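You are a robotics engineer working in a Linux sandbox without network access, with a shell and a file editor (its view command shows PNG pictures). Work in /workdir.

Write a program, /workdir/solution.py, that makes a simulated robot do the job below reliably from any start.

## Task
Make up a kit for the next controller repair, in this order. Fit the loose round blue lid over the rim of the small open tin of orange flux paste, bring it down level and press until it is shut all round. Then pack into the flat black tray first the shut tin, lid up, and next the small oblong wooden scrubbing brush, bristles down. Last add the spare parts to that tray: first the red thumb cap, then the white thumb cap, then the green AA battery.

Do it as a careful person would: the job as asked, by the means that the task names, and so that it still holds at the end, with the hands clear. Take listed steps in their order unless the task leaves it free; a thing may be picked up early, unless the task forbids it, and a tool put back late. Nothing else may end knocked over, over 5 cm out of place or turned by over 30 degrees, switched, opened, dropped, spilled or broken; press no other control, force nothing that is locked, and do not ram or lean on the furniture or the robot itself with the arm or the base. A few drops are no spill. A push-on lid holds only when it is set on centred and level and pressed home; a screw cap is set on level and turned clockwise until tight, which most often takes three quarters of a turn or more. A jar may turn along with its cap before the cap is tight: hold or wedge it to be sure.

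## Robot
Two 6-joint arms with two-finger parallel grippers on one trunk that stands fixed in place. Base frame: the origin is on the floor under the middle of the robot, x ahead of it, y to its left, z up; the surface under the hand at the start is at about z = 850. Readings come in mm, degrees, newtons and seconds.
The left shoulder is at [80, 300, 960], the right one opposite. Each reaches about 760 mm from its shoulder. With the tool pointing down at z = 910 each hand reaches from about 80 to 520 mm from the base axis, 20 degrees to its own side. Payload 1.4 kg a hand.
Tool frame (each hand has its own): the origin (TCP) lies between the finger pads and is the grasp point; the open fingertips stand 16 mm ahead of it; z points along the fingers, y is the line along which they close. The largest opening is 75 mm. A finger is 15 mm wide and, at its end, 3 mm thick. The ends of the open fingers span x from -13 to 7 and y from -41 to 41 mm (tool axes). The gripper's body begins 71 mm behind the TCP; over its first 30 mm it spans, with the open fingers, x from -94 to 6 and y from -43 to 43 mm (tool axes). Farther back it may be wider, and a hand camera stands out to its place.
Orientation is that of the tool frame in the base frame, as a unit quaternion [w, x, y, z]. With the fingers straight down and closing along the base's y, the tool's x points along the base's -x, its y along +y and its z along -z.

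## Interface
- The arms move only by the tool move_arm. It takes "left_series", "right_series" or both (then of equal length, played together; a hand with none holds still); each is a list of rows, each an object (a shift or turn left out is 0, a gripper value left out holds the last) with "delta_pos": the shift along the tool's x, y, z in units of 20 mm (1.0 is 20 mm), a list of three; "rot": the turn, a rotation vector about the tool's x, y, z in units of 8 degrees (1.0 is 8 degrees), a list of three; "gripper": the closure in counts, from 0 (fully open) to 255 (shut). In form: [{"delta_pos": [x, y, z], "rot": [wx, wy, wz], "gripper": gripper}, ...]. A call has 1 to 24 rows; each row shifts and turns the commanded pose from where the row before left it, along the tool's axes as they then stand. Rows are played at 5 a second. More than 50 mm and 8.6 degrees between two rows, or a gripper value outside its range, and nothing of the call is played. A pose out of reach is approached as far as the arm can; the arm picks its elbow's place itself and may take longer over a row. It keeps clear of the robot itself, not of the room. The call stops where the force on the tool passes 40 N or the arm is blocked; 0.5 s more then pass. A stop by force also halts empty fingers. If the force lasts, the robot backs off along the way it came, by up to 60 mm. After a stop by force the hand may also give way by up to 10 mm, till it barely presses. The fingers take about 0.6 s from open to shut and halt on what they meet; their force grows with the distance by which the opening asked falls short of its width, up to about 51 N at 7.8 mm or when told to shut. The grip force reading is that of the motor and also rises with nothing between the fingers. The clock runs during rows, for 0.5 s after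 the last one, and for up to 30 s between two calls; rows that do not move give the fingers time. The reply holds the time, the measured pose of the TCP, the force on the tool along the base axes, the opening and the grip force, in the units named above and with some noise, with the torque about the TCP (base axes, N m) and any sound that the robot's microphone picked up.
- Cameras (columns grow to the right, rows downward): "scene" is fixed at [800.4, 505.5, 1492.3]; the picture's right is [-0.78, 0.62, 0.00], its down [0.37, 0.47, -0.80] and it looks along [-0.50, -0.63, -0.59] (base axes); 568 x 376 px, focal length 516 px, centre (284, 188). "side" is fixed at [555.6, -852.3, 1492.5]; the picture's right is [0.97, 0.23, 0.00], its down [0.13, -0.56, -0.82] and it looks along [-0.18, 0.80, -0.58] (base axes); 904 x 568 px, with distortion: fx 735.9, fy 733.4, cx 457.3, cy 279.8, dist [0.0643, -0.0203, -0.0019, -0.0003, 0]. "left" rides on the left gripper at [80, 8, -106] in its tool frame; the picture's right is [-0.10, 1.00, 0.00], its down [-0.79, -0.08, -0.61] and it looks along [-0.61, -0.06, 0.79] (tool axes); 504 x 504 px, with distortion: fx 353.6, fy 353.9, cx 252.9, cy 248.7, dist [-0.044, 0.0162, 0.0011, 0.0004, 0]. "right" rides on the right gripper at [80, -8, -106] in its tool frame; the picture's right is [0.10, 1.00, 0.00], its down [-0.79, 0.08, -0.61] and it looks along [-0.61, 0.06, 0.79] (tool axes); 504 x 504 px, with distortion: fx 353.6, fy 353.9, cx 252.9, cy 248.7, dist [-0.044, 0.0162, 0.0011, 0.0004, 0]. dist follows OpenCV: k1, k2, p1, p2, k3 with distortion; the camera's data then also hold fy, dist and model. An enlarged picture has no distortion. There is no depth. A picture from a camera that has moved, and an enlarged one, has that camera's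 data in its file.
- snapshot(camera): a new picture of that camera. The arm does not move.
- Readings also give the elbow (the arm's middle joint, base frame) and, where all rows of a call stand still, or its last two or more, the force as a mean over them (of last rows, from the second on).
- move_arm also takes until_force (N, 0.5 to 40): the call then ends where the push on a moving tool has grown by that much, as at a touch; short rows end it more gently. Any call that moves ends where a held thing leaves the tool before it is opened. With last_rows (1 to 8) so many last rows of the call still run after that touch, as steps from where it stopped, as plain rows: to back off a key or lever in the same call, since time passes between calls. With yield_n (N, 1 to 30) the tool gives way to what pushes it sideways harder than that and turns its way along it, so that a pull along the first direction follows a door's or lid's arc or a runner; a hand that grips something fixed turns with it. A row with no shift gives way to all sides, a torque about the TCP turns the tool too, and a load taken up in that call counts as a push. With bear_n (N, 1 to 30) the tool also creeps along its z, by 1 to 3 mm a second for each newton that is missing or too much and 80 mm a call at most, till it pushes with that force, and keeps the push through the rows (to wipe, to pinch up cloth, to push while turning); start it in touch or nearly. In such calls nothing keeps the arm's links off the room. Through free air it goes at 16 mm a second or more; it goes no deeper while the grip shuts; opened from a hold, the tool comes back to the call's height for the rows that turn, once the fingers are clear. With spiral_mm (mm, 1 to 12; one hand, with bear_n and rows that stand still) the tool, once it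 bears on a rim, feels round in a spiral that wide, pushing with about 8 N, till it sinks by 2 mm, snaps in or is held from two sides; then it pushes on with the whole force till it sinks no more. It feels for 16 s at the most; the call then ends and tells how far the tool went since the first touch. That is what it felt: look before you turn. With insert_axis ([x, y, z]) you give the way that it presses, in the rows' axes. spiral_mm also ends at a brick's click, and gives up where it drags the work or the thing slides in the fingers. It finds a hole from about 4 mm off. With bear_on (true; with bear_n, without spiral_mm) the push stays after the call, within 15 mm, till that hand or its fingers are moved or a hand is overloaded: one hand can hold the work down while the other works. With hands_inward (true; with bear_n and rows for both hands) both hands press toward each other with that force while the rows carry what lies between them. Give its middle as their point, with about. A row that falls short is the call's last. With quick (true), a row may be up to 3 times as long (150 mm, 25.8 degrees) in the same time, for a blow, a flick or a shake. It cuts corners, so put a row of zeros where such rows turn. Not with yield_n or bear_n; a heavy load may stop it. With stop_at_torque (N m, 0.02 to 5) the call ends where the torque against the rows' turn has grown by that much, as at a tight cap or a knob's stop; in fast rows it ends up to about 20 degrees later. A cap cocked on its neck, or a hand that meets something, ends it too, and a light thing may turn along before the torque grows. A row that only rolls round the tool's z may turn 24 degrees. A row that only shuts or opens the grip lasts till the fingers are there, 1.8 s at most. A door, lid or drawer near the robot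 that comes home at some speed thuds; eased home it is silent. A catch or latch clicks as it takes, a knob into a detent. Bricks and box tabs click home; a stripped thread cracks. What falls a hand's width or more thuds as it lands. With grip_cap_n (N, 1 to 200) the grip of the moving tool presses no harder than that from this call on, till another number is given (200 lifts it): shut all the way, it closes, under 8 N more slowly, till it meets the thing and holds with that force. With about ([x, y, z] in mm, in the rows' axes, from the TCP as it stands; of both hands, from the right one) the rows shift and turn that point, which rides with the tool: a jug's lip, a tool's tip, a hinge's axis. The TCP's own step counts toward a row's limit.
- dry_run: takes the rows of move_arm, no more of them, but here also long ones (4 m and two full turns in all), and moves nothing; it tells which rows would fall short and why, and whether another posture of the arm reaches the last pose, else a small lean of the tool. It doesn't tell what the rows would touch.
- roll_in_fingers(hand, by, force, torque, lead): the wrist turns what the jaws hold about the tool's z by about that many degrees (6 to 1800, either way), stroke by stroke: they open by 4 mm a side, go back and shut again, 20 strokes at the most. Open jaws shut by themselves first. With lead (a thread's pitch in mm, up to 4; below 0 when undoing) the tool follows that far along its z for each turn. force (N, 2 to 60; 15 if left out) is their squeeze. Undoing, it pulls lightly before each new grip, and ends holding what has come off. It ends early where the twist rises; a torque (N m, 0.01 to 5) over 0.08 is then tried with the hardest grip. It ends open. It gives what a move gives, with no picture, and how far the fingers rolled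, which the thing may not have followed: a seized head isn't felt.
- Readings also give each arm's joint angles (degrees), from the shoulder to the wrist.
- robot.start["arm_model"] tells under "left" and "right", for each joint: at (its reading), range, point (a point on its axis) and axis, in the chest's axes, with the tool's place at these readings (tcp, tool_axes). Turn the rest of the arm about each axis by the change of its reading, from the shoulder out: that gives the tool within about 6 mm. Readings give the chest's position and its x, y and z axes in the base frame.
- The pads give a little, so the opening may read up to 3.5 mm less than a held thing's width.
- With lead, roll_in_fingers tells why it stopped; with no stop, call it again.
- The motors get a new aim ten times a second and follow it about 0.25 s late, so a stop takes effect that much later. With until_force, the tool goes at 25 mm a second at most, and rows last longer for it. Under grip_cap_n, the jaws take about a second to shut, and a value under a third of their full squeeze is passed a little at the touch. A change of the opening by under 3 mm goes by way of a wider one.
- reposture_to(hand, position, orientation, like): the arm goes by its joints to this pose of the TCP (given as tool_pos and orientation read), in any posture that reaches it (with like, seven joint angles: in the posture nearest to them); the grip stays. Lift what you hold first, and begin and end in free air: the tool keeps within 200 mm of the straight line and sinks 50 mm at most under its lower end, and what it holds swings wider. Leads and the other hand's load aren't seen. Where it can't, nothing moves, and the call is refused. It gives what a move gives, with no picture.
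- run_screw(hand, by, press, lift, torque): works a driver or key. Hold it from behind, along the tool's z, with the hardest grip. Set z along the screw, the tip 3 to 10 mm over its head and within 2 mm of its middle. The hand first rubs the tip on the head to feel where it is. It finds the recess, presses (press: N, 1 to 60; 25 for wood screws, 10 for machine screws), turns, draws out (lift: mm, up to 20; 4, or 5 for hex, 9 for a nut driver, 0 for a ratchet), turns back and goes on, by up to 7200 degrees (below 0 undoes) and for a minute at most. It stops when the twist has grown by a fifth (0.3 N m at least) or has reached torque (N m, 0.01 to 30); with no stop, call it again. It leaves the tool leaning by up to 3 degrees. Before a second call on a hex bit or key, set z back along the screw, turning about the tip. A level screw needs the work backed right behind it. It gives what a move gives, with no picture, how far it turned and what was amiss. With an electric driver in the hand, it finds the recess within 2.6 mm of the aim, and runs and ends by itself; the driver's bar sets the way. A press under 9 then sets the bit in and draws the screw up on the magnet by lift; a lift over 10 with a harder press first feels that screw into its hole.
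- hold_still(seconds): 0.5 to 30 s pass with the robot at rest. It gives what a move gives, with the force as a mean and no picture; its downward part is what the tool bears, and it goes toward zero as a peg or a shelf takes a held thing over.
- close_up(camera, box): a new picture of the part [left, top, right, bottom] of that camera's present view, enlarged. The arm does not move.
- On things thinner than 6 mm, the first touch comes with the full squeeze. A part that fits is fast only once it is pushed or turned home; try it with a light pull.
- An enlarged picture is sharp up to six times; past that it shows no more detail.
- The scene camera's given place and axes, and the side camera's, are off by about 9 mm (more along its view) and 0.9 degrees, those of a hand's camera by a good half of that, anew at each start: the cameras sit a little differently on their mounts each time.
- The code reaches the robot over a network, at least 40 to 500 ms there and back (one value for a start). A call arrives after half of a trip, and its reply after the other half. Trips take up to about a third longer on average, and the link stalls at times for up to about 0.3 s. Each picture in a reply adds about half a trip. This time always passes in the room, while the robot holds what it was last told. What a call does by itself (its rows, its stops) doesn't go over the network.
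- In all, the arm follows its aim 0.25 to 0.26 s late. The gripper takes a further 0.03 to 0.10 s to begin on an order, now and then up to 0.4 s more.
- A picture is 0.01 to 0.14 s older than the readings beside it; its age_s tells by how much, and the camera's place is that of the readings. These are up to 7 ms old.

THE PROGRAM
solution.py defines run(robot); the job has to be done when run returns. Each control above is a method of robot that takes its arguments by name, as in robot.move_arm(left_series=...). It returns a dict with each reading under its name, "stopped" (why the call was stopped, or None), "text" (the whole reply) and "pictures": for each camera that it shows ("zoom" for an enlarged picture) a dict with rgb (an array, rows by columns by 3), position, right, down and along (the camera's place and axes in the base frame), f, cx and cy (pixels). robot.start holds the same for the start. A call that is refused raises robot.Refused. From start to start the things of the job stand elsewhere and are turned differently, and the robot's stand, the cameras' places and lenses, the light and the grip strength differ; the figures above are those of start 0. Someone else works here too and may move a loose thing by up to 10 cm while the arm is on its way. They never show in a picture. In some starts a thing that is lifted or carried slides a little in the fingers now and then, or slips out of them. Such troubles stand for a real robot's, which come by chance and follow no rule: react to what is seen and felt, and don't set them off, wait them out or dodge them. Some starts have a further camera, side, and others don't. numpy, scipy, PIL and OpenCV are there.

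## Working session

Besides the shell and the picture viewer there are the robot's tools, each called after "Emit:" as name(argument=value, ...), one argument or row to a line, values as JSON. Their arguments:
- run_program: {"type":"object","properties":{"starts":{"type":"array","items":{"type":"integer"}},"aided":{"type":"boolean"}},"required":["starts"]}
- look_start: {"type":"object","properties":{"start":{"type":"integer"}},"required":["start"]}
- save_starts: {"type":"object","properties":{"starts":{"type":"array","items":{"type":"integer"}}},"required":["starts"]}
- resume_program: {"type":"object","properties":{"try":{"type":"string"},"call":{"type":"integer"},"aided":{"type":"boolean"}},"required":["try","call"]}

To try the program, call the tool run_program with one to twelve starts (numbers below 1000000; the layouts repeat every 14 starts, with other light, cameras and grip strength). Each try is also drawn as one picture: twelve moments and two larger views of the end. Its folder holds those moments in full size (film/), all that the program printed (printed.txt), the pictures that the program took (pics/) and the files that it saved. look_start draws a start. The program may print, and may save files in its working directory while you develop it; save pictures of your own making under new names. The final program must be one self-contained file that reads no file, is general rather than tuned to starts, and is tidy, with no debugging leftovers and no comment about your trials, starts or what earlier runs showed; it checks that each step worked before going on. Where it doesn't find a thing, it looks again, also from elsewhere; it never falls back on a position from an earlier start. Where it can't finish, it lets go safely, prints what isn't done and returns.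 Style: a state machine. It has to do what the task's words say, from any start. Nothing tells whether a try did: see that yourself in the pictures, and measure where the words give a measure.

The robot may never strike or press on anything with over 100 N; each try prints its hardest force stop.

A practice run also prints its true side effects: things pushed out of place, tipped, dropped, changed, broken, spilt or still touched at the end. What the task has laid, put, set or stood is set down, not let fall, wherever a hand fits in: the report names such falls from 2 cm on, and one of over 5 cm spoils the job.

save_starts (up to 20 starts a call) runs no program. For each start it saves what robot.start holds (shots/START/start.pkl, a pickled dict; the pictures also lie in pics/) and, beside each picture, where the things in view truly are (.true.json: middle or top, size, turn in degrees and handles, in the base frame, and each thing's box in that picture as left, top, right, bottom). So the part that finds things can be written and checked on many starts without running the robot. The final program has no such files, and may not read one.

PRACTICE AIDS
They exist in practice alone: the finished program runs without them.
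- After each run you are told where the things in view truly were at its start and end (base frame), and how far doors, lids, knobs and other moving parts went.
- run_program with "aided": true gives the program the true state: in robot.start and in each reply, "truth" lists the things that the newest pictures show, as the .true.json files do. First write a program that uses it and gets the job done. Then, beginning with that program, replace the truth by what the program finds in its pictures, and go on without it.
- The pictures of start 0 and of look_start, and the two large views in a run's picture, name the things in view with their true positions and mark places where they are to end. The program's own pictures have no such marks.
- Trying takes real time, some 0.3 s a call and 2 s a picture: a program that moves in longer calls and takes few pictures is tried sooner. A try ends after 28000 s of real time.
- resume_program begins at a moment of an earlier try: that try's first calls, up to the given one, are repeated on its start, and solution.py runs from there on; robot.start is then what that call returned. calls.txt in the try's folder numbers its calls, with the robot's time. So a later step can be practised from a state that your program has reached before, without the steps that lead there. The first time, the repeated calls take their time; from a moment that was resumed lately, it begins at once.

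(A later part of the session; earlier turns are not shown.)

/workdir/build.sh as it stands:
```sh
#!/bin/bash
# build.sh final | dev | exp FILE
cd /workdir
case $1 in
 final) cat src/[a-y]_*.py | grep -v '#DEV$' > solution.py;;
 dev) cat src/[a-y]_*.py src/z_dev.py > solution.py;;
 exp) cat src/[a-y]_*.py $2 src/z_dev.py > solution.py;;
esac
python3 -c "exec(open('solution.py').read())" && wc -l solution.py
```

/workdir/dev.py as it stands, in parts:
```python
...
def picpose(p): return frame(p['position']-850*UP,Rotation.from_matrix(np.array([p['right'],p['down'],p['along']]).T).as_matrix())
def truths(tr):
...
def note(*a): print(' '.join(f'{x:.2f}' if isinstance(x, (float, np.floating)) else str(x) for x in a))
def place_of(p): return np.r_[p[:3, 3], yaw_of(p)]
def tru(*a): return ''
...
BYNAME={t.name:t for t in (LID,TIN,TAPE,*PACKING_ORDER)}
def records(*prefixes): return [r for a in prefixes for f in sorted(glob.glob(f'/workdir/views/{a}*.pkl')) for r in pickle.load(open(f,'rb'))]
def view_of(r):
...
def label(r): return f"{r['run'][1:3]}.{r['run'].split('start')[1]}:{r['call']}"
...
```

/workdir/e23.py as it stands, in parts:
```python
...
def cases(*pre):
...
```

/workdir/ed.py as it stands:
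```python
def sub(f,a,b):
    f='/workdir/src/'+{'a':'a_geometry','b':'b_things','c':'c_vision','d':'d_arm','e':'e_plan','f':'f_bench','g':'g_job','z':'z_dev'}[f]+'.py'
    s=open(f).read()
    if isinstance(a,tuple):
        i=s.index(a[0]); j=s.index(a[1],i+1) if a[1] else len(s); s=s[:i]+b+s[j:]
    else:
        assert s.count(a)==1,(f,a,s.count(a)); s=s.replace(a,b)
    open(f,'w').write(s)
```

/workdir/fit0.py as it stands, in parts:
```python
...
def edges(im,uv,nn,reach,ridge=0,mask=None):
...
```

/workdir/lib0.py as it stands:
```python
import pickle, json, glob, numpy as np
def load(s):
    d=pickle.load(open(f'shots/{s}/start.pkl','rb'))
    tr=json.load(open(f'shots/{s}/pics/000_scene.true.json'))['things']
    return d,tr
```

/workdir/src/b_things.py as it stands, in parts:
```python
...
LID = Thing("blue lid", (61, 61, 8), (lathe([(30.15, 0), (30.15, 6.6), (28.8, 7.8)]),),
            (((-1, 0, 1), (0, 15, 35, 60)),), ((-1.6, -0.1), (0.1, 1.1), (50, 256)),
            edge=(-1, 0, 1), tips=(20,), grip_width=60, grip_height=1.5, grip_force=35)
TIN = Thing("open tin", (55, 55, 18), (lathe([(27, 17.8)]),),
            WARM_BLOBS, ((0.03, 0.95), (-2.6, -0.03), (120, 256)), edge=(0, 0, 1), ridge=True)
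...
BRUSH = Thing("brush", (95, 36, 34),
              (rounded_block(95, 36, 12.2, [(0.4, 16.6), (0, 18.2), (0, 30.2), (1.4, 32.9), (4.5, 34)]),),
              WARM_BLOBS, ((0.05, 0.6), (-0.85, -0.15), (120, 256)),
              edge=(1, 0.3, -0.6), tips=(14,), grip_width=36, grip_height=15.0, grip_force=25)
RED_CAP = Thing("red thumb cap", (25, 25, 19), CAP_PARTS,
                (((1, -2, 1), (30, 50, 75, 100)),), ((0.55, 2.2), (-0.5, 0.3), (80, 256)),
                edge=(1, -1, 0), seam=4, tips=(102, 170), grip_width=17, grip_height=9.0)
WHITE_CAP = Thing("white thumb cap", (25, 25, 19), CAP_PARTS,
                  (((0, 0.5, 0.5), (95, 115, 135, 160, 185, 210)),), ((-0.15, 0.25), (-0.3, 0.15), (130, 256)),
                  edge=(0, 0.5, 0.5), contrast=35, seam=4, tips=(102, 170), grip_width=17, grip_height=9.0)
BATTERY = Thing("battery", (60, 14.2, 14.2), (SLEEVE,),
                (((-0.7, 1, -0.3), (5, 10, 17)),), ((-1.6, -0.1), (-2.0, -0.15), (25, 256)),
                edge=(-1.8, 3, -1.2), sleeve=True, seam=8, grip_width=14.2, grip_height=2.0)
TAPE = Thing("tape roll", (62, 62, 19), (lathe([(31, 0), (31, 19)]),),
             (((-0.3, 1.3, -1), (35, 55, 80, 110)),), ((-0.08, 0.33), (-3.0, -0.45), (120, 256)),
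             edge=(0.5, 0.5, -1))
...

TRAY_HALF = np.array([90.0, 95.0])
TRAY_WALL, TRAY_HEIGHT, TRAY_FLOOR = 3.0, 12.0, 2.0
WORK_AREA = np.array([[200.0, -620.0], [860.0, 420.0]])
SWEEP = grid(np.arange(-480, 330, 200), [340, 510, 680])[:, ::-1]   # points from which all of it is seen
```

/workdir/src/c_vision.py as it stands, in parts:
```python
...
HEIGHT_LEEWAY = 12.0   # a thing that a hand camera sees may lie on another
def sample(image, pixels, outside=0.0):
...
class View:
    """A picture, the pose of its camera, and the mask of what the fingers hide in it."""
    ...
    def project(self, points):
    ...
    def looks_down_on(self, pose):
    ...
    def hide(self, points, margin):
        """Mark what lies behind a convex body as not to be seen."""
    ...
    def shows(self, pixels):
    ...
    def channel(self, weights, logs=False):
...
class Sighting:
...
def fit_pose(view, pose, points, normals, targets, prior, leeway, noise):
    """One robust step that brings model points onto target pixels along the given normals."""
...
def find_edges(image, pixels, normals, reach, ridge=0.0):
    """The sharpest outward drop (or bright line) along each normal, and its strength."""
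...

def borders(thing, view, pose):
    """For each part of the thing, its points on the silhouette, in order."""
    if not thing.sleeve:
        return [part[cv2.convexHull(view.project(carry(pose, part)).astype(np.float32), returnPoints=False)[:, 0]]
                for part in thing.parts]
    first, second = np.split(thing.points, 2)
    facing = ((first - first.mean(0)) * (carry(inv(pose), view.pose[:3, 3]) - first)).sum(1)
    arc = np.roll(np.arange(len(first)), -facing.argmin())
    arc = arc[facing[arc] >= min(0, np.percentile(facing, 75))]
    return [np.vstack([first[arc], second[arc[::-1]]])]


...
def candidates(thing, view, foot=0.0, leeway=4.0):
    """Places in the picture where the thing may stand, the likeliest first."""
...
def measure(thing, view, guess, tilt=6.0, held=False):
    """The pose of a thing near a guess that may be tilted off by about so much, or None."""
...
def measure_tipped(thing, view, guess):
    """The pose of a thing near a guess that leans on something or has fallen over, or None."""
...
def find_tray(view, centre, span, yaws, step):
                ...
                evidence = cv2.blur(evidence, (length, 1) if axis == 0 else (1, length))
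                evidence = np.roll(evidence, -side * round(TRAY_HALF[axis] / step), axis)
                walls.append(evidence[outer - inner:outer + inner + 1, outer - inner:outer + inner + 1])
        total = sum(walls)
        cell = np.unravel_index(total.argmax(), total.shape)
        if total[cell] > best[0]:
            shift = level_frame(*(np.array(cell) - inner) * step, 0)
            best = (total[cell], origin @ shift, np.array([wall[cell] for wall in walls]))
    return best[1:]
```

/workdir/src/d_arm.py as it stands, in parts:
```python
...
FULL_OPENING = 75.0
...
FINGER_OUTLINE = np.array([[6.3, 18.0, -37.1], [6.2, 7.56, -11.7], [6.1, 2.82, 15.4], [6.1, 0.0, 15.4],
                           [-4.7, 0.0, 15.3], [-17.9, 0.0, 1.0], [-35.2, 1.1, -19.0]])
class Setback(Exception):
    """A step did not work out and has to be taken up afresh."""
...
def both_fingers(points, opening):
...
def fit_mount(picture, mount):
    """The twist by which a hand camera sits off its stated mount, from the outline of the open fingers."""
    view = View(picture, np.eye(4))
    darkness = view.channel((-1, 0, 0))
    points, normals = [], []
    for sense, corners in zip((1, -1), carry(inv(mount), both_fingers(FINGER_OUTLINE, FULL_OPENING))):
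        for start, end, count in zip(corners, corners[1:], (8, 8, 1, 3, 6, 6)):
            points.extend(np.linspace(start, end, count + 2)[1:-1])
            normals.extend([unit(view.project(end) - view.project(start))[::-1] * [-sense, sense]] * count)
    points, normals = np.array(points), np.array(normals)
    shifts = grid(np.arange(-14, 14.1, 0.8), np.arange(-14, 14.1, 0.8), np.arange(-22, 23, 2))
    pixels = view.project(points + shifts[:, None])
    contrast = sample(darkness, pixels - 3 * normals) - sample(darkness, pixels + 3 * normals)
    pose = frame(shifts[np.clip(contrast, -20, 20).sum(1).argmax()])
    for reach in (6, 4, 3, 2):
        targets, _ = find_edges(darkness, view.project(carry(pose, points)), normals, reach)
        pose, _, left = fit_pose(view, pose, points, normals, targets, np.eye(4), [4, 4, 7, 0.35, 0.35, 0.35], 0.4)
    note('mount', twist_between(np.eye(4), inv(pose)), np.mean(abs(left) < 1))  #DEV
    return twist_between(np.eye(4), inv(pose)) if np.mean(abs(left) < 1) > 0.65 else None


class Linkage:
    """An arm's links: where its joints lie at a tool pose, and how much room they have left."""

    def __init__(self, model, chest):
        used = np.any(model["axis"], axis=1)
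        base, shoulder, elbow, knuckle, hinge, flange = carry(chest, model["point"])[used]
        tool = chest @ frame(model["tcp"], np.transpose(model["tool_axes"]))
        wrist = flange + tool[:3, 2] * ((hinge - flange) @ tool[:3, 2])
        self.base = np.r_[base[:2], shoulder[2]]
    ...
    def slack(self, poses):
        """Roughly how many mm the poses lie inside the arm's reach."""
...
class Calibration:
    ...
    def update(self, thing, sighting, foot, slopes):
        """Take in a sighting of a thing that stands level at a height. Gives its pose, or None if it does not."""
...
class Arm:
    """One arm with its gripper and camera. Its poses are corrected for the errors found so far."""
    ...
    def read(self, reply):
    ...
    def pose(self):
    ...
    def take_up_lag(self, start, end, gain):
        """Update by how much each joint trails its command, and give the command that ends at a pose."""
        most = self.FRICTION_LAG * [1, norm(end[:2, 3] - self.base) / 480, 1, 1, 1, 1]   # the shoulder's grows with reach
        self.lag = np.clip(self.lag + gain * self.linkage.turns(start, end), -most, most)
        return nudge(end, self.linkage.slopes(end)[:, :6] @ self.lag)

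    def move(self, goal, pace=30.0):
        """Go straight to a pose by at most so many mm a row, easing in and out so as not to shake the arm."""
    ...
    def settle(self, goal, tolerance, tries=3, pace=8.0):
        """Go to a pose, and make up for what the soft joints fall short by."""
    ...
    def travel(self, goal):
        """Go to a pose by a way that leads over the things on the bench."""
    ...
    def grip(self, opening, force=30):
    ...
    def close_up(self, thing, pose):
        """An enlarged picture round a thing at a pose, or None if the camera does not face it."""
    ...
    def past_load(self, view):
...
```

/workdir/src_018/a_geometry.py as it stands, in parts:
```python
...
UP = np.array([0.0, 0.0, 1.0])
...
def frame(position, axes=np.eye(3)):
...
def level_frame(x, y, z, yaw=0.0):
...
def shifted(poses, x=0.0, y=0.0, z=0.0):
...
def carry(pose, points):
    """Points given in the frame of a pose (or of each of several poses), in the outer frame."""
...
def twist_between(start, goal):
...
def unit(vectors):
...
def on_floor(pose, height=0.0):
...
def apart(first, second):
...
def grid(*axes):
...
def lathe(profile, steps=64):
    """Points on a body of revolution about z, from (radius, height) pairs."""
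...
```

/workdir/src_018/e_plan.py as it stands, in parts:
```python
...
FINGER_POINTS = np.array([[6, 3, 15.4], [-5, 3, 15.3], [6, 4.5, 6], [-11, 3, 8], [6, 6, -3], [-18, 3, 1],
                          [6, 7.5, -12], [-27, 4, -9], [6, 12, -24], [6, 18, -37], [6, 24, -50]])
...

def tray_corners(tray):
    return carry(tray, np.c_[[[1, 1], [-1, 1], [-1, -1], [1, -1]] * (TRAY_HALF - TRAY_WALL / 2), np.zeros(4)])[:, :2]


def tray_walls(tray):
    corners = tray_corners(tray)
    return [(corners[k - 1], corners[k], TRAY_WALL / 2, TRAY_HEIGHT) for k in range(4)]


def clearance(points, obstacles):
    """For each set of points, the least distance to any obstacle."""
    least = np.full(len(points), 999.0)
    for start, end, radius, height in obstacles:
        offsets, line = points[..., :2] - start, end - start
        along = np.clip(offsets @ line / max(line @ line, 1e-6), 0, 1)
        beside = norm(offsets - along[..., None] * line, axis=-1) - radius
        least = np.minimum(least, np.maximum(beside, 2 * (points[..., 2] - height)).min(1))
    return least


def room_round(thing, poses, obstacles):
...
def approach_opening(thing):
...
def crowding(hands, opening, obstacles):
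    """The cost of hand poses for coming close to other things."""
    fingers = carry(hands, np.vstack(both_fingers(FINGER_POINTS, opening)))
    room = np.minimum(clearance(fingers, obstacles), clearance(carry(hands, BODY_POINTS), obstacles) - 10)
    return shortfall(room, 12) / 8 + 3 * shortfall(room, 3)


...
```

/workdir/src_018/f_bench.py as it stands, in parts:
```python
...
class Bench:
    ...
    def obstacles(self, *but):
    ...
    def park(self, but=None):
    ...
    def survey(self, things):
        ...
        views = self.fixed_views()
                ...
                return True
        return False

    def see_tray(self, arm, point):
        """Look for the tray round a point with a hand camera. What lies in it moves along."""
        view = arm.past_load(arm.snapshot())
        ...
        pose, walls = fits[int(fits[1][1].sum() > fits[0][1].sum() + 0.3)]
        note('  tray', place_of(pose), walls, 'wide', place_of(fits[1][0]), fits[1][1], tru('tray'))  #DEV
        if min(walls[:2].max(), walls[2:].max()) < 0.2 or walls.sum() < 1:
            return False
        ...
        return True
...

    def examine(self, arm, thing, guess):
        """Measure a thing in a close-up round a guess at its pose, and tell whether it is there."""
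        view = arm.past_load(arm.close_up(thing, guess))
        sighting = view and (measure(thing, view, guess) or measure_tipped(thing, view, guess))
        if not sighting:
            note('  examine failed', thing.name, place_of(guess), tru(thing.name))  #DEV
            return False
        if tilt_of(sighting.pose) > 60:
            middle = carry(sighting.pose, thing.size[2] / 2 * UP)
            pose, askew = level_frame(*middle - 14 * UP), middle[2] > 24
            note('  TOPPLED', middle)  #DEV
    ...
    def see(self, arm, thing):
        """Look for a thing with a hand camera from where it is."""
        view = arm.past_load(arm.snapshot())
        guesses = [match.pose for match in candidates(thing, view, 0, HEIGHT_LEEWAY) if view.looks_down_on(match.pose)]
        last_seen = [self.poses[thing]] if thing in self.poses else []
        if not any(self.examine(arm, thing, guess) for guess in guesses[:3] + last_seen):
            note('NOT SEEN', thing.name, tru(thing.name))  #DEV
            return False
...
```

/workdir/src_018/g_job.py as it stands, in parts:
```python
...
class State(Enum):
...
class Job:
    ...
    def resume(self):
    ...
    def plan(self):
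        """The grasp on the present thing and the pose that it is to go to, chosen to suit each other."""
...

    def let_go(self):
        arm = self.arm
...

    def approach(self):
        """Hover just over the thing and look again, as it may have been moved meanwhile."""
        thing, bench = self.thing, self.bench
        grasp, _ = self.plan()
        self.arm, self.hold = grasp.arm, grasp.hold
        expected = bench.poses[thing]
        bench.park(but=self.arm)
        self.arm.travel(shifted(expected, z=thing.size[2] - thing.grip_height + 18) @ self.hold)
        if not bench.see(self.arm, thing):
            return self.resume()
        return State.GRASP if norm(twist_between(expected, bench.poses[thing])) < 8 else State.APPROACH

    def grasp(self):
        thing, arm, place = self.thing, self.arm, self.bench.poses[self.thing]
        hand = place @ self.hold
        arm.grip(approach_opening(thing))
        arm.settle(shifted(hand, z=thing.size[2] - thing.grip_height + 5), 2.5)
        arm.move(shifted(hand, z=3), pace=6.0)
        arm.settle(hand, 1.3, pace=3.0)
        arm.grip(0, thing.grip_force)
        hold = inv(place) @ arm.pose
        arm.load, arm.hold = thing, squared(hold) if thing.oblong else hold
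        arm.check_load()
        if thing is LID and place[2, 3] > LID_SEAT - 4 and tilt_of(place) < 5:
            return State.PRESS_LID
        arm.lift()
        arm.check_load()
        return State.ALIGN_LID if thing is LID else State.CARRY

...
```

View /workdir/v/a.png

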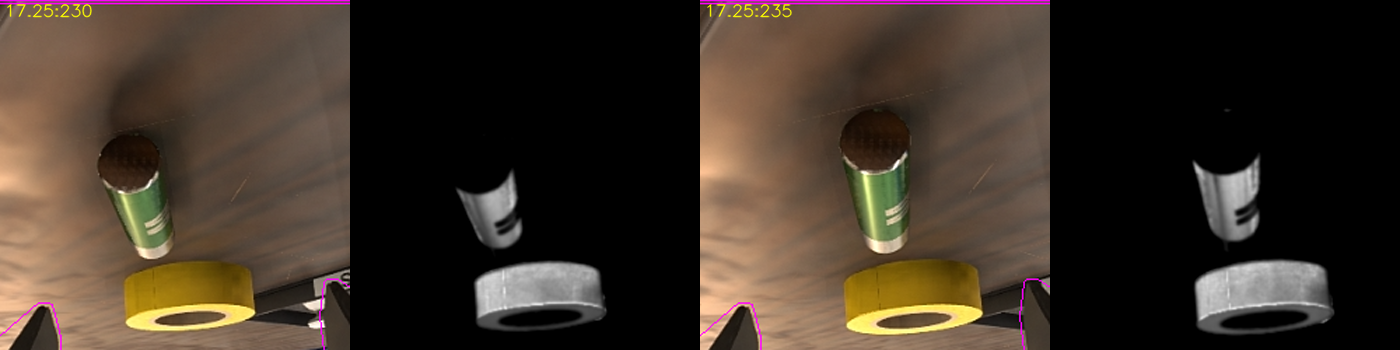

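```bash
cd /workdir && python3 - <<'E'
from ed import sub
sub('b','SLEEVE = lathe([(7.1, -19.5), (7.1, 19.5)], 48)[:, ::-1] + 7.1 * UP','SLEEVE = lathe([(7.25, -19), (7.25, 19)], 48)[:, ::-1] + 7.25 * UP')
sub('b','(((-0.7, 1, -0.3), (5, 10, 17)),),','(((-0.6, 1, -0.4), (7, 12, 19)), ((-1, 1, 0), (3, 10))),')
sub('b','(60, 14.2, 14.2)','(60, 14.5, 14.5)'); sub('b','grip_width=14.2','grip_width=14.5')
E
cat > e31.py <<'E'
# candidate ranking regression: fixed views of saved starts, hand snapshots of replays
from dev import *
from multiprocessing import Pool
import collections
def fixed(i):
    st=pickle.load(open(f'shots/{i}/start.pkl','rb')); import json; out=[]
    T={}
    for f in glob.glob(f'shots/{i}/pics/*s*e.true.json'):
        j=json.load(open(f)); j=j if isinstance(j,list) else [x for v in j.values() if isinstance(v,list) for x in v]
        t=truths(j)
        if WHITE_CAP not in t: t.pop(RED_CAP,None)
        T.update(t)
    for cam in ('side','scene'):
        v=View(st['pictures'][cam],picpose(st['pictures'][cam]))
        for th in (LID,TIN,TAPE,BRUSH,RED_CAP,WHITE_CAP,BATTERY):
            if th in T: c=candidates(th,v); out.append((cam,th.name,next((k for k,m in enumerate(c) if apart(m.pose,T[th])<45),-1),i))
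    return out
def hand(r):
    th=BYNAME[r['thing']]; v=view_of(r); t=r['truth'][th.name]['centre']
    c=[m for m in candidates(th,v,0,12) if v.looks_down_on(m.pose)]
    return [('hand',th.name,next((k for k,m in enumerate(c) if norm(m.pose[:2,3]-t[:2])<35),-1),label(r))]
if __name__=='__main__':
    with Pool(2) as p: res=sum(p.map(fixed,range(40)),[])+sum(p.map(hand,[r for r in records('01') if r['who']=='see']),[])
    S=collections.defaultdict(list)
    for cam,n,k,w in res: S[cam,n].append((k,w))
    for key,v in sorted(S.items()): print(key,len(v),'first',sum(k==0 for k,_ in v),'later',sum(k>0 for k,_ in v),'none',[w for k,w in v if k<0][:14])
E
time python3 e31.py
```

```text
('hand', 'battery') 135 first 131 later 2 none ['18.32:234', '18.32:247']
('hand', 'blue lid') 69 first 69 later 0 none []
('hand', 'brush') 133 first 131 later 1 none ['18.24:139']
('hand', 'open tin') 68 first 61 later 7 none []
('hand', 'red thumb cap') 125 first 125 later 0 none []
('hand', 'shut tin') 155 first 155 later 0 none []
('hand', 'white thumb cap') 140 first 134 later 1 none ['17.20:246', '18.26:174', '18.29:225', '18.32:168', '18.32:199']
('scene', 'battery') 40 first 39 later 0 none [37]
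('scene', 'blue lid') 27 first 26 later 0 none [37]
('scene', 'brush') 40 first 39 later 0 none [37]
('scene', 'open tin') 40 first 38 later 1 none [37]
('scene', 'red thumb cap') 40 first 39 later 0 none [37]
('scene', 'tape roll') 19 first 19 later 0 none []
('scene', 'white thumb cap') 40 first 39 later 0 none [37]
('side', 'battery') 40 first 37 later 0 none [12, 24, 38]
('side', 'blue lid') 27 first 26 later 0 none [6]
('side', 'brush') 40 first 40 later 0 none []
('side', 'open tin') 40 first 36 later 3 none [36]
('side', 'red thumb cap') 40 first 40 later 0 none []
('side', 'tape roll') 19 first 19 later 0 none []
('side', 'white thumb cap') 40 first 38 later 0 none [2, 24]
real	0m37.356s
user	1m10.572s
sys	0m0.772s
```

```bash
cd /workdir && python3 - <<'E'
from ed import sub
# shared line fit
sub('c','def borders(thing, view, pose):','''def fit_lines(view, image, lines, prior, trials, leeway):
    """The pose, near the best of some trials, at which straight lines (start, end, samples) lie on edges."""
    points = np.vstack([np.linspace(start, end, count + 2)[1:-1] for start, end, count in lines])
    ways = np.vstack([[unit(end - start)] * count for start, end, count in lines])
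    pixels = view.project(carry(prior, points))
    normals = unit(view.project(carry(prior, points + ways)) - pixels)[:, ::-1] * [-1, 1]
    shown = view.shows(pixels)
    points, normals = points[shown], normals[shown]
    if len(points) < 20:
        return None
    pixels = view.project(carry(trials, points))
    contrast = sample(image, pixels - 3 * normals) - sample(image, pixels + 3 * normals)
    pose = trials[np.clip(contrast, -10, 18).sum(1).argmax()]
    for reach in (6, 4, 3, 2):
        targets, _ = find_edges(image, view.project(carry(pose, points)), normals, reach)
        pose, spread, left = fit_pose(view, pose, points, normals, targets, prior, leeway, 0.5)
    return Sighting(pose, spread, np.mean(abs(left) > 1) / 0.35)


def borders(thing, view, pose):''')
sub('c','''    return best[1:]

''','''    return best[1:]


def trace_tray(view, guess):
    """Refine the tray's pose on the edge of its grey floor: at the rim of near walls, at the foot of far ones."""
    camera, lines = carry(inv(guess), view.pose[:3, 3])[:2], []
    for start, end in pairwise(CORNERS):
        is_near = (camera * (start + end) > 2 * TRAY_HALF).any()
        inset, height = (0.5, TRAY_HEIGHT - 0.5) if is_near else (TRAY_WALL - 1, TRAY_FLOOR)
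        lines.append((np.r_[start * (TRAY_HALF - inset), height], np.r_[end * (TRAY_HALF - inset), height], 32))
    trials = guess @ level_frame(*grid(*[np.linspace(-14, 14, 21)] * 2, [-3, 0, 3], range(-3, 4)).T)
    sighting = fit_lines(view, view.channel((0, 0.3, 0.7), logs=True), lines, guess, trials, [9, 9, 3, 1, 1, 3])
    return on_floor(sighting.pose) if sighting else guess

''')
sub('b','TRAY_HALF = np.array([90.0, 95.0])\n','TRAY_HALF = np.array([90.0, 95.0])\nCORNERS = np.array([[1, 1], [-1, 1], [-1, -1], [1, -1], [1, 1]])\n')
sub('e',('def tray_corners(tray):','def clearance('),'''def tray_walls(tray):
    corners = carry(tray, np.c_[CORNERS * (TRAY_HALF - TRAY_WALL / 2), np.zeros(len(CORNERS))])[:, :2]
    return [(start, end, TRAY_WALL / 2, TRAY_HEIGHT) for start, end in pairwise(corners)]


''')
sub('d',('    darkness = view.channel((-1, 0, 0))','class Linkage'),'''    first, second = carry(inv(mount), both_fingers(FINGER_OUTLINE, FULL_OPENING))
    samples = (8, 8, 1, 3, 6, 6)
    lines = [*zip(first, first[1:], samples), *zip(second[1:], second, samples)]
    trials = frame(grid(np.arange(-14, 14.1, 0.8), np.arange(-14, 14.1, 0.8), np.arange(-22, 23, 2)))
    sighting = fit_lines(view, view.channel((-1, 0, 0)), lines, np.eye(4), trials, [4, 4, 7, 0.35, 0.35, 0.35])
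    note('mount', twist_between(np.eye(4), inv(sighting.pose)), sighting.misfit)  #DEV
    return twist_between(np.eye(4), inv(sighting.pose)) if sighting and sighting.misfit < 1 else None


''')
# bench
sub('f','''            return False
        change = pose''','''            return False
        pose = trace_tray(view, pose)
        note('  tray', place_of(pose), walls, 'wide', place_of(fits[1][0]), fits[1][1], tru('tray'))  #DEV
        change = pose''')
sub('f','''        note('  tray', place_of(pose), walls, 'wide', place_of(fits[1][0]), fits[1][1], tru('tray'))  #DEV
        if min''','''        if min''')
sub('f','''    def examine(self, arm, thing, guess):
        """Measure a thing in a close-up round a guess at its pose, and tell whether it is there."""
        view = arm.past_load(arm.close_up(thing, guess))
        sighting = view and (measure(thing, view, guess) or measure_tipped(thing, view, guess))
''','''    def examine(self, arm, thing, guess):
        """Measure a thing in a close-up round a guess at its pose, and tell whether it is there."""
        view = arm.past_load(arm.close_up(thing, guess))
        if not view:
            return False
        for other, pose in self.poses.items():
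            if other not in (thing, arm.load) and apart(pose, view.pose) < apart(guess, view.pose) - 25:
                view.hide(carry(pose, other.points), 2.0)
        sighting = measure(thing, view, guess) or measure_tipped(thing, view, guess)
''')
sub('f',('        guesses = [match.pose for match in candidates(thing, view, 0, HEIGHT','            note(\'NOT SEEN\''),'''        guesses = [match for match in candidates(thing, view, 0, HEIGHT_LEEWAY) if view.looks_down_on(match.pose)]
        if thing in self.poses:
            guesses.append(Sighting(self.poses[thing], None, 1.3))
            guesses.sort(key=lambda guess: guess.misfit + apart(guess.pose, self.poses[thing]) / 250)
        if not any(self.examine(arm, thing, guess.pose) for guess in guesses[:4]):
''')
# planning: the closing fingers
sub('e','''    """The cost of hand poses for coming close to other things."""
    fingers = carry(hands, np.vstack(both_fingers(FINGER_POINTS, opening)))
''','''    """The cost of hand poses for coming close to other things, with the fingers open or closing."""
    points = [*both_fingers(FINGER_POINTS, opening), *both_fingers(FINGER_POINTS[:4], 0.6 * opening)]
    fingers = carry(hands, np.vstack(points))
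''')
sub('g',('    def approach(self):','        hold = inv(place) @ arm.pose'),'''    def approach(self):
        """Hover just over the thing and look again, as it or its neighbours may have been moved meanwhile."""
        thing, bench = self.thing, self.bench
        grasp, _ = self.plan()
        self.arm, self.hold = grasp.arm, grasp.hold
        expected, hindrance = bench.poses[thing], self.hindrance()
        note('  slack', self.arm.linkage.slack(expected @ self.hold), 'hindrance', hindrance)  #DEV
        if self.arm.linkage.slack(expected @ self.hold) < -thing.size[0] / 4:
            raise Setback(f"the {thing.name} is out of reach")
        bench.park(but=self.arm)
        self.arm.travel(shifted(expected, z=thing.size[2] - thing.grip_height + 18) @ self.hold)
        if not bench.see(self.arm, thing):
            return self.resume()
        as_planned = norm(twist_between(expected, bench.poses[thing])) < 8 and self.hindrance() < hindrance + 6
        return State.GRASP if as_planned else State.APPROACH

    def grasp(self):
        thing, arm, place = self.thing, self.arm, self.bench.poses[self.thing]
        hand = place @ self.hold
        arm.grip(approach_opening(thing))
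        arm.settle(shifted(hand, z=thing.size[2] - thing.grip_height + 5), 2.5)
        arm.move(shifted(hand, z=3), pace=6.0)
        arm.settle(hand, 1.3, pace=3.0)
        arm.grip(0, thing.grip_force)
        if arm.opening > thing.grip_width + 8:
            arm.grip(approach_opening(thing))
            raise Setback(f"the fingers have met more than the {thing.name}")
''')
sub('g','''    def let_go(self):''','''    def hindrance(self):
        """How much other things are in the way of the chosen grasp."""
        hand = self.bench.poses[self.thing] @ self.hold
        return crowding(hand[None], approach_opening(self.thing), self.bench.obstacles(self.thing))[0]

    def let_go(self):''')
sub('d','''        most = self.FRICTION_LAG * [1, norm(end[:2, 3] - self.base) / 480, 1, 1, 1, 1]   # the shoulder's grows with reach
''','''        shoulder_load = norm(end[:2, 3] - self.base) / 480
        most = self.FRICTION_LAG * [1, shoulder_load, 1, 1, 1, 1]
''')
E
cat > e32.py <<'E'
from e23 import *
import dev
C=[r for r in cases('018','017','016') if r['load']!='battery']
room=lambda r,T:room_round(RED_CAP,level_frame(*r['slot'],0)[None],tray_walls(on_floor(T)))[0]
S=[trace_tray(view_of(r),r['old']) for r in C]; E=np.array([room(r,s)-room(r,r['true']) for r,s in zip(C,S)]); k=np.argsort(-abs(E))[:5]
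print(round(E.mean(),1),round(E.std(),1),[(label(C[i]),C[i]['load'][:5],round(E[i])) for i in k])
D=np.array([s[:2,3]-r['true'][:2,3] for r,s in zip(C,S)]); print(D.mean(0),D.std(0),abs(D).max(0))
# mount fit, old against new
old={'note':lambda *a:None}; exec(''.join(open(f).read() for f in sorted(glob.glob('src_018/[a-y]_*.py'))),old); dev.note=lambda *a:None
D=[];n=[0,0]
for r in [r for r in records('018','017') if r['who']=='see' and r['opening']>74][::5]:
    st=pickle.load(open(f"shots/{r['run'].split('start')[1]}/start.pkl",'rb'))
    class R: start=st
    m=Arm(R,r['side']).stated_mount; p=dict(r['pic'],rgb=cv2.imread(r['pic']['file'])[...,::-1])
    a,b=old['fit_mount'](p,m),fit_mount(p,m); n[0]+=a is None; n[1]+=b is None
    if a is not None and b is not None: D.append(a-b)
np.set_printoptions(precision=2); print(len(D),n,np.mean(D,0),np.std(D,0),np.abs(D).max(0))
E
python3 e32.py
```

```text
-0.3 2.3 [('18.32:182', 'white', 11), ('17.16:194', 'white', 7), ('16.2:77', 'shut ', -5), ('17.19:118', 'brush', -5), ('18.35:110', 'brush', -5)]
[-0.9  0.6] [2.9 3. ] [16.1  9.2]
121 [3, 3] [ 0.01  0.02  0.01  0.01 -0.   -0.  ] [0.04 0.04 0.16 0.02 0.01 0.02] [0.34 0.17 1.74 0.05 0.03 0.04]
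```

```bash
cd /workdir && ./build.sh dev
```

```text
1477 solution.py
```

Emit:
run_program(
  starts=[32,14,25,31,24,12,38,39],
  aided=true,
)

```text
start 32: the program ran to its end; ended at 456 s after 249 calls; force stops 0; side effects: none; picture: runs/019_start32/film.png
truly, at the start (base frame, mm): flux tin middle [477.0, -274.0, 859.0], turned 25.0 degrees; board tray top [620.0, -20.0, 852.0], turned -90.0 degrees; board brush middle [659.0, -245.0, 867.0], turned 143.0 degrees; spare thumb cap middle [494.0, 144.0, 859.0], turned -91.0 degrees; spare thumb cap middle [438.0, 111.0, 859.0], turned 124.0 degrees; aa battery middle [393.0, 39.0, 857.0], turned -154.0 degrees; rubber stamp middle [665.0, 335.0, 889.0], turned -90.0 degrees; sponge middle [650.0, 170.0, 866.0]; repair ticket middle [637.0, 450.0, 850.0], turned -90.0 degrees; ink pad middle [750.0, 445.0, 858.0], turned -90.0 degrees; new joystick module middle [746.0, 160.0, 863.0], turned -90.0 degrees; scrap tray middle [770.0, 250.0, 867.0], turned -90.0 degrees; worn joystick module middle [773.0, 272.0, 863.0], turned -90.0 degrees; worn joystick module middle [773.0, 233.0, 863.0], turned -50.0 degrees; board tray middle [620.0, -20.0, 856.0], turned -90.0 degrees; new joystick module middle [746.0, 122.0, 863.0], turned -90.0 degrees
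truly, at the end (base frame, mm): flux tin middle [574.0, 17.0, 861.0], turned 54.0 degrees; board tray top [620.0, -20.0, 852.0], turned -90.0 degrees; board brush middle [621.0, -25.0, 869.0], turned -155.0 degrees; spare thumb cap middle [579.0, -79.0, 861.0], turned -98.0 degrees; spare thumb cap middle [633.0, 36.0, 861.0], turned 139.0 degrees; aa battery middle [631.0, -63.0, 859.0], turned -144.0 degrees; repair ticket middle [637.0, 450.0, 850.0], turned -90.0 degrees; rubber stamp middle [665.0, 335.0, 889.0], turned -90.0 degrees; insulating tape middle [470.0, -90.0, 859.0], turned -90.0 degrees
truly, parts that move: flux remover spray trigger turns from 0 (shut) to 20 (open) degrees: -0 at the start, -0 to -0 on the way, -0 at the end; ultrasonic cleaner start button slides from 0 (shut) to 2 (open) mm: -0 at the start, -0 to -0 on the way, -0 at the end
The kit is made up.
calls 249 pics 85 cpu 44

start 14: the program ran to its end; ended at 404 s after 250 calls; force stops 0; side effects: none; picture: runs/019_start14/film.png
truly, at the start (base frame, mm): flux tin middle [450.0, -295.0, 859.0], turned -56.0 degrees; board tray top [570.0, -20.0, 852.0], turned -90.0 degrees; board brush middle [559.0, -334.0, 867.0], turned 6.0 degrees; spare thumb cap middle [464.0, 147.0, 859.0], turned -167.0 degrees; spare thumb cap middle [382.0, 129.0, 859.0], turned -121.0 degrees; aa battery middle [308.0, 100.0, 857.0], turned -125.0 degrees; rubber stamp middle [615.0, 335.0, 889.0], turned -90.0 degrees; repair ticket middle [587.0, 450.0, 850.0], turned -90.0 degrees; sponge middle [600.0, 170.0, 866.0]; ink pad middle [700.0, 445.0, 858.0], turned -90.0 degrees; scrap tray middle [720.0, 250.0, 867.0], turned -90.0 degrees; worn joystick module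 middle [723.0, 272.0, 863.0], turned -90.0 degrees; new joystick module middle [696.0, 160.0, 863.0], turned -90.0 degrees; worn joystick module middle [723.0, 233.0, 863.0], turned -50.0 degrees; tweezers middle [641.0, -668.0, 853.0], turned -90.0 degrees; new joystick module middle [696.0, 122.0, 863.0], turned -90.0 degrees
truly, at the end (base frame, mm): flux tin middle [564.0, 4.0, 861.0], turned -24.0 degrees; board tray top [570.0, -20.0, 852.0], turned -90.0 degrees; board brush middle [592.0, -60.0, 869.0], turned 24.0 degrees; spare thumb cap middle [508.0, 25.0, 861.0], turned -176.0 degrees; spare thumb cap middle [625.0, 22.0, 861.0], turned -133.0 degrees; aa battery middle [516.0, -57.0, 859.0], turned -122.0 degrees; repair ticket middle [587.0, 450.0, 850.0], turned -90.0 degrees; rubber stamp middle [615.0, 335.0, 889.0], turned -90.0 degrees; ink pad middle [700.0, 445.0, 858.0], turned -90.0 degrees; tweezers middle [641.0, -668.0, 853.0], turned -90.0 degrees; tweezers leg middle [646.0, -670.0, 853.0], turned to -0.0 degrees (shut 0.0, open 4.0); pry tool middle [666.0, -655.0, 852.0], turned -94.0 degrees; insulating tape middle [420.0, -90.0, 859.0], turned -90.0 degrees; sponge middle [600.0, 170.0, 866.0]
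truly, parts that move: tweezers leg turns from 0 (shut) to 4 (open) degrees: -0 at the start, -0 to -0 on the way, -0 at the end; flux remover spray trigger turns from 0 (shut) to 20 (open) degrees: -0 at the start, -0 to -0 on the way, -0 at the end
CARRY: the right arm was stopped: stopped in row 11 (right hand): the held thing left the tool; the commanded pose is now the measured one
The kit is made up.
calls 250 pics 85 cpu 47

start 25: the program ran to its end; ended at 446 s after 246 calls; force stops 0; side effects: none; picture: runs/019_start25/film.png
truly, at the start (base frame, mm): flux tin middle [453.0, -259.0, 859.0], turned -123.0 degrees; board tray top [620.0, -20.0, 852.0], turned -90.0 degrees; board brush middle [582.0, -185.0, 867.0], turned -32.0 degrees; spare thumb cap middle [554.0, 120.0, 859.0], turned 86.0 degrees; spare thumb cap middle [362.0, 101.0, 859.0], turned 11.0 degrees; aa battery middle [389.0, -19.0, 857.0], turned 134.0 degrees; flux tin lid middle [470.0, -160.0, 854.0], turned -90.0 degrees; insulating tape middle [470.0, -90.0, 859.0], turned -90.0 degrees; rubber stamp middle [665.0, 335.0, 889.0], turned -90.0 degrees; repair ticket middle [637.0, 450.0, 850.0], turned -90.0 degrees; sponge middle [650.0, 170.0, 866.0]; board tray middle [620.0, -20.0, 856.0], turned -90.0 degrees; ink pad middle [750.0, 445.0, 858.0], turned -90.0 degrees; new joystick module middle [746.0, 160.0, 863.0], turned -90.0 degrees; scrap tray middle [770.0, 250.0, 867.0], turned -90.0 degrees; worn joystick module middle [773.0, 272.0, 863.0], turned -90.0 degrees
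truly, at the end (base frame, mm): flux tin middle [575.0, -31.0, 861.0], turned -97.0 degrees; board tray top [620.0, -20.0, 852.0], turned -90.0 degrees; board brush middle [651.0, -59.0, 869.0], turned 21.0 degrees; spare thumb cap middle [559.0, 25.0, 861.0], turned 64.0 degrees; spare thumb cap middle [621.0, -13.0, 861.0], turned -31.0 degrees; aa battery middle [615.0, 31.0, 859.0], turned 154.0 degrees; repair ticket middle [637.0, 450.0, 850.0], turned -90.0 degrees; rubber stamp middle [665.0, 335.0, 889.0], turned -90.0 degrees; ink pad middle [750.0, 445.0, 858.0], turned -90.0 degrees; insulating tape middle [470.0, -90.0, 859.0], turned -90.0 degrees
truly, parts that move: flux remover spray trigger turns from 0 (shut) to 20 (open) degrees: -0 at the start, -0 to -0 on the way, -0 at the end
The kit is made up.
calls 246 pics 83 cpu 42

start 31: the program ran to its end; ended at 386 s after 244 calls; force stops 0; side effects: none; picture: runs/019_start31/film.png
truly, at the start (base frame, mm): flux tin middle [512.0, -178.0, 859.0], turned 131.0 degrees; board tray top [570.0, -20.0, 852.0], turned -90.0 degrees; board brush middle [510.0, -286.0, 867.0], turned 7.0 degrees; spare thumb cap middle [458.0, 118.0, 859.0], turned -40.0 degrees; spare thumb cap middle [368.0, 77.0, 859.0], turned 70.0 degrees; aa battery middle [371.0, 19.0, 857.0], turned -139.0 degrees; flux tin lid middle [420.0, -160.0, 854.0], turned -90.0 degrees; insulating tape middle [420.0, -90.0, 859.0], turned -90.0 degrees; rubber stamp middle [615.0, 335.0, 889.0], turned -90.0 degrees; sponge middle [600.0, 170.0, 866.0]; repair ticket middle [587.0, 450.0, 850.0], turned -90.0 degrees; ink pad middle [700.0, 445.0, 858.0], turned -90.0 degrees; scrap tray middle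 [720.0, 250.0, 867.0], turned -90.0 degrees; worn joystick module middle [723.0, 272.0, 863.0], turned -90.0 degrees; new joystick module middle [696.0, 160.0, 863.0], turned -90.0 degrees; worn joystick module middle [723.0, 233.0, 863.0], turned -50.0 degrees
truly, at the end (base frame, mm): flux tin middle [525.0, -32.0, 861.0], turned 148.0 degrees; board tray top [570.0, -20.0, 852.0], turned -90.0 degrees; board brush middle [593.0, -61.0, 869.0], turned 23.0 degrees; spare thumb cap middle [506.0, 25.0, 861.0], turned -45.0 degrees; spare thumb cap middle [506.0, -79.0, 861.0], turned 59.0 degrees; aa battery middle [576.0, 32.0, 859.0], turned -148.0 degrees; repair ticket middle [587.0, 450.0, 850.0], turned -90.0 degrees; rubber stamp middle [615.0, 335.0, 889.0], turned -90.0 degrees; ink pad middle [700.0, 445.0, 858.0], turned -90.0 degrees; tweezers middle [641.0, -668.0, 853.0], turned -90.0 degrees; tweezers leg middle [646.0, -670.0, 853.0], turned to -0.0 degrees (shut 0.0, open 4.0); insulating tape middle [420.0, -90.0, 859.0], turned -90.0 degrees; pry tool middle [666.0, -655.0, 852.0], turned -94.0 degrees; sponge middle [600.0, 170.0, 866.0]
truly, parts that move: flux remover spray trigger turns from 0 (shut) to 20 (open) degrees: -0 at the start, -0 to -0 on the way, -0 at the end; tweezers leg turns from 0 (shut) to 4 (open) degrees: -0 at the start, -0 to -0 on the way, -0 at the end
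The kit is made up.
calls 244 pics 81 cpu 48

start 24: the program ran to its end; ended at 477 s after 264 calls; force stops 0; side effects: none; picture: runs/019_start24/film.png
truly, at the start (base frame, mm): flux tin middle [425.0, -255.0, 859.0], turned 40.0 degrees; board tray top [618.0, -70.0, 852.0], turned -61.0 degrees; board brush middle [673.0, -261.0, 867.0], turned -160.0 degrees; spare thumb cap middle [527.0, 186.0, 859.0], turned -53.0 degrees; spare thumb cap middle [341.0, 171.0, 859.0], turned 120.0 degrees; aa battery middle [336.0, 126.0, 857.0], turned 163.0 degrees; sponge middle [600.0, 220.0, 866.0]; flux tin lid middle [420.0, -110.0, 854.0], turned -90.0 degrees; rubber stamp middle [615.0, 385.0, 889.0], turned -90.0 degrees; repair ticket middle [587.0, 500.0, 850.0], turned -90.0 degrees; insulating tape middle [420.0, -40.0, 859.0], turned -90.0 degrees; new joystick module middle [696.0, 210.0, 863.0], turned -90.0 degrees; scrap tray middle [720.0, 300.0, 867.0], turned -90.0 degrees; worn joystick module middle [723.0, 283.0, 863.0], turned -50.0 degrees; worn joystick module middle [723.0, 322.0, 863.0], turned -90.0 degrees; new joystick module middle [696.0, 172.0, 863.0], turned -90.0 degrees
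truly, at the end (base frame, mm): flux tin middle [589.0, -111.0, 861.0], turned 55.0 degrees; board tray top [618.0, -70.0, 852.0], turned -61.0 degrees; board brush middle [610.0, -13.0, 869.0], turned -153.0 degrees; spare thumb cap middle [541.0, -52.0, 861.0], turned -59.0 degrees; spare thumb cap middle [645.0, -123.0, 861.0], turned 62.0 degrees; aa battery middle [647.0, -66.0, 859.0], turned -158.0 degrees; repair ticket middle [587.0, 500.0, 850.0], turned -90.0 degrees; rubber stamp middle [615.0, 385.0, 889.0], turned -90.0 degrees; tweezers middle [641.0, -618.0, 853.0], turned -90.0 degrees; ink pad middle [700.0, 495.0, 858.0], turned -90.0 degrees; tweezers leg middle [646.0, -620.0, 853.0], turned to -0.0 degrees (shut 0.0, open 4.0); sponge middle [600.0, 220.0, 866.0]; pry tool middle [666.0, -605.0, 852.0], turned -94.0 degrees
truly, parts that move: tweezers leg turns from 0 (shut) to 4 (open) degrees: -0 at the start, -0 to -0 on the way, -0 at the end; flux remover spray trigger turns from 0 (shut) to 20 (open) degrees: -0 at the start, -0 to -0 on the way, -0 at the end; ultrasonic cleaner start button slides from 0 (shut) to 2 (open) mm: -0 at the start, -0 to -0 on the way, -0 at the end; battery charger right release latch turns from 0 (shut) to 12 (open) degrees: -0 at the start, -0 to -0 on the way, -0 at the end
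The kit is made up.
calls 264 pics 84 cpu 42

start 12: the program ran to its end; ended at 420 s after 250 calls; force stops 0; side effects: none; picture: runs/019_start12/film.png
truly, at the start (base frame, mm): flux tin middle [495.0, -203.0, 859.0], turned -27.0 degrees; board tray top [640.0, -2.0, 852.0], turned 85.0 degrees; board brush middle [687.0, -161.0, 867.0], turned -163.0 degrees; spare thumb cap middle [569.0, 208.0, 859.0], turned 171.0 degrees; spare thumb cap middle [391.0, 55.0, 859.0], turned -154.0 degrees; aa battery middle [372.0, 179.0, 857.0], turned 143.0 degrees; flux tin lid middle [470.0, -110.0, 854.0], turned -90.0 degrees; sponge middle [650.0, 220.0, 866.0]; insulating tape middle [470.0, -40.0, 859.0], turned -90.0 degrees; rubber stamp middle [665.0, 385.0, 889.0], turned -90.0 degrees; repair ticket middle [637.0, 500.0, 850.0], turned -90.0 degrees; new joystick module middle [746.0, 210.0, 863.0], turned -90.0 degrees; new joystick module middle [746.0, 172.0, 863.0], turned -90.0 degrees; scrap tray middle [770.0, 300.0, 867.0], turned -90.0 degrees; worn joystick module middle [773.0, 322.0, 863.0], turned -90.0 degrees; new joystick module middle [746.0, 134.0, 863.0], turned -90.0 degrees
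truly, at the end (base frame, mm): flux tin middle [596.0, -31.0, 861.0], turned -9.0 degrees; board tray top [641.0, -1.0, 852.0], turned 85.0 degrees; board brush middle [674.0, -39.0, 869.0], turned -143.0 degrees; spare thumb cap middle [589.0, 49.0, 861.0], turned 155.0 degrees; spare thumb cap middle [671.0, 40.0, 861.0], turned -140.0 degrees; aa battery middle [638.0, 12.0, 859.0], turned 154.0 degrees; repair ticket middle [637.0, 500.0, 850.0], turned -90.0 degrees; rubber stamp middle [665.0, 385.0, 889.0], turned -90.0 degrees; tweezers middle [691.0, -618.0, 853.0], turned -90.0 degrees
truly, parts that move: tweezers leg turns from 0 (shut) to 4 (open) degrees: -0 at the start, -0 to -0 on the way, -0 at the end; flux remover spray trigger turns from 0 (shut) to 20 (open) degrees: -0 at the start, -0 to -0 on the way, -0 at the end; ultrasonic cleaner start button slides from 0 (shut) to 2 (open) mm: -0 at the start, -0 to -0 on the way, -0 at the end
The kit is made up.
calls 250 pics 83 cpu 36

start 38: the program ran to its end; ended at 422 s after 257 calls; force stops 0; side effects: none; picture: runs/019_start38/film.png
truly, at the start (base frame, mm): flux tin middle [425.0, -255.0, 859.0], turned 40.0 degrees; board tray top [618.0, -70.0, 852.0], turned -61.0 degrees; board brush middle [673.0, -261.0, 867.0], turned -160.0 degrees; spare thumb cap middle [527.0, 186.0, 859.0], turned -53.0 degrees; spare thumb cap middle [341.0, 171.0, 859.0], turned 120.0 degrees; aa battery middle [336.0, 126.0, 857.0], turned 163.0 degrees; sponge middle [600.0, 220.0, 866.0]; flux tin lid middle [420.0, -110.0, 854.0], turned -90.0 degrees; rubber stamp middle [615.0, 385.0, 889.0], turned -90.0 degrees; repair ticket middle [587.0, 500.0, 850.0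], turned -90.0 degrees; insulating tape middle [420.0, -40.0, 859.0], turned -90.0 degrees; new joystick module middle [696.0, 210.0, 863.0], turned -90.0 degrees; scrap tray middle [720.0, 300.0, 867.0], turned -90.0 degrees; new joystick module middle [696.0, 172.0, 863.0], turned -90.0 degrees; worn joystick module middle [723.0, 283.0, 863.0], turned -50.0 degrees; worn joystick module middle [723.0, 322.0, 863.0], turned -90.0 degrees
truly, at the end (base frame, mm): flux tin middle [555.0, -64.0, 861.0], turned 59.0 degrees; board tray top [618.0, -70.0, 852.0], turned -61.0 degrees; board brush middle [639.0, -66.0, 869.0], turned -158.0 degrees; spare thumb cap middle [605.0, -18.0, 861.0], turned -83.0 degrees; spare thumb cap middle [580.0, -126.0, 861.0], turned 78.0 degrees; aa battery middle [641.0, -116.0, 859.0], turned -147.0 degrees; repair ticket middle [587.0, 500.0, 850.0], turned -90.0 degrees; rubber stamp middle [615.0, 385.0, 889.0], turned -90.0 degrees; ink pad middle [700.0, 495.0, 858.0], turned -90.0 degrees; tweezers middle [641.0, -618.0, 853.0], turned -90.0 degrees; tweezers leg middle [646.0, -620.0, 853.0], turned to -0.0 degrees (shut 0.0, open 4.0); sponge middle [600.0, 220.0, 866.0]; pry tool middle [666.0, -605.0, 852.0], turned -94.0 degrees
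truly, parts that move: tweezers leg turns from 0 (shut) to 4 (open) degrees: -0 at the start, -0 to -0 on the way, -0 at the end; flux remover spray trigger turns from 0 (shut) to 20 (open) degrees: -0 at the start, -0 to -0 on the way, -0 at the end; ultrasonic cleaner start button slides from 0 (shut) to 2 (open) mm: -0 at the start, -0 to -0 on the way, -0 at the end
The kit is made up.
calls 257 pics 86 cpu 42

start 39: the program ran to its end; ended at 374 s after 245 calls; force stops 0; side effects: none; picture: runs/019_start39/film.png
truly, at the start (base frame, mm): flux tin middle [453.0, -259.0, 859.0], turned -123.0 degrees; board tray top [620.0, -20.0, 852.0], turned -90.0 degrees; board brush middle [582.0, -185.0, 867.0], turned -32.0 degrees; spare thumb cap middle [554.0, 120.0, 859.0], turned 86.0 degrees; spare thumb cap middle [362.0, 101.0, 859.0], turned 11.0 degrees; aa battery middle [389.0, -19.0, 857.0], turned 134.0 degrees; flux tin lid middle [470.0, -160.0, 854.0], turned -90.0 degrees; insulating tape middle [470.0, -90.0, 859.0], turned -90.0 degrees; rubber stamp middle [665.0, 335.0, 889.0], turned -90.0 degrees; repair ticket middle [637.0, 450.0, 850.0], turned -90.0 degrees; sponge middle [650.0, 170.0, 866.0]; board tray middle [620.0, -20.0, 856.0], turned -90.0 degrees; ink pad middle [750.0, 445.0, 858.0], turned -90.0 degrees; scrap tray middle [770.0, 250.0, 867.0], turned -90.0 degrees; new joystick module middle [746.0, 160.0, 863.0], turned -90.0 degrees; worn joystick module middle [773.0, 272.0, 863.0], turned -90.0 degrees
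truly, at the end (base frame, mm): flux tin middle [576.0, -32.0, 861.0], turned -101.0 degrees; board tray top [620.0, -20.0, 852.0], turned -90.0 degrees; board brush middle [651.0, -59.0, 869.0], turned 21.0 degrees; spare thumb cap middle [558.0, 36.0, 861.0], turned 64.0 degrees; spare thumb cap middle [600.0, 29.0, 861.0], turned 18.0 degrees; aa battery middle [661.0, 38.0, 859.0], turned 156.0 degrees; repair ticket middle [637.0, 450.0, 850.0], turned -90.0 degrees; rubber stamp middle [665.0, 335.0, 889.0], turned -90.0 degrees; ink pad middle [750.0, 445.0, 858.0], turned -90.0 degrees; insulating tape middle [470.0, -90.0, 859.0], turned -90.0 degrees
truly, parts that move: flux remover spray trigger turns from 0 (shut) to 20 (open) degrees: -0 at the start, -0 to -0 on the way, -0 at the end
The kit is made up.
calls 245 pics 79 cpu 39
```

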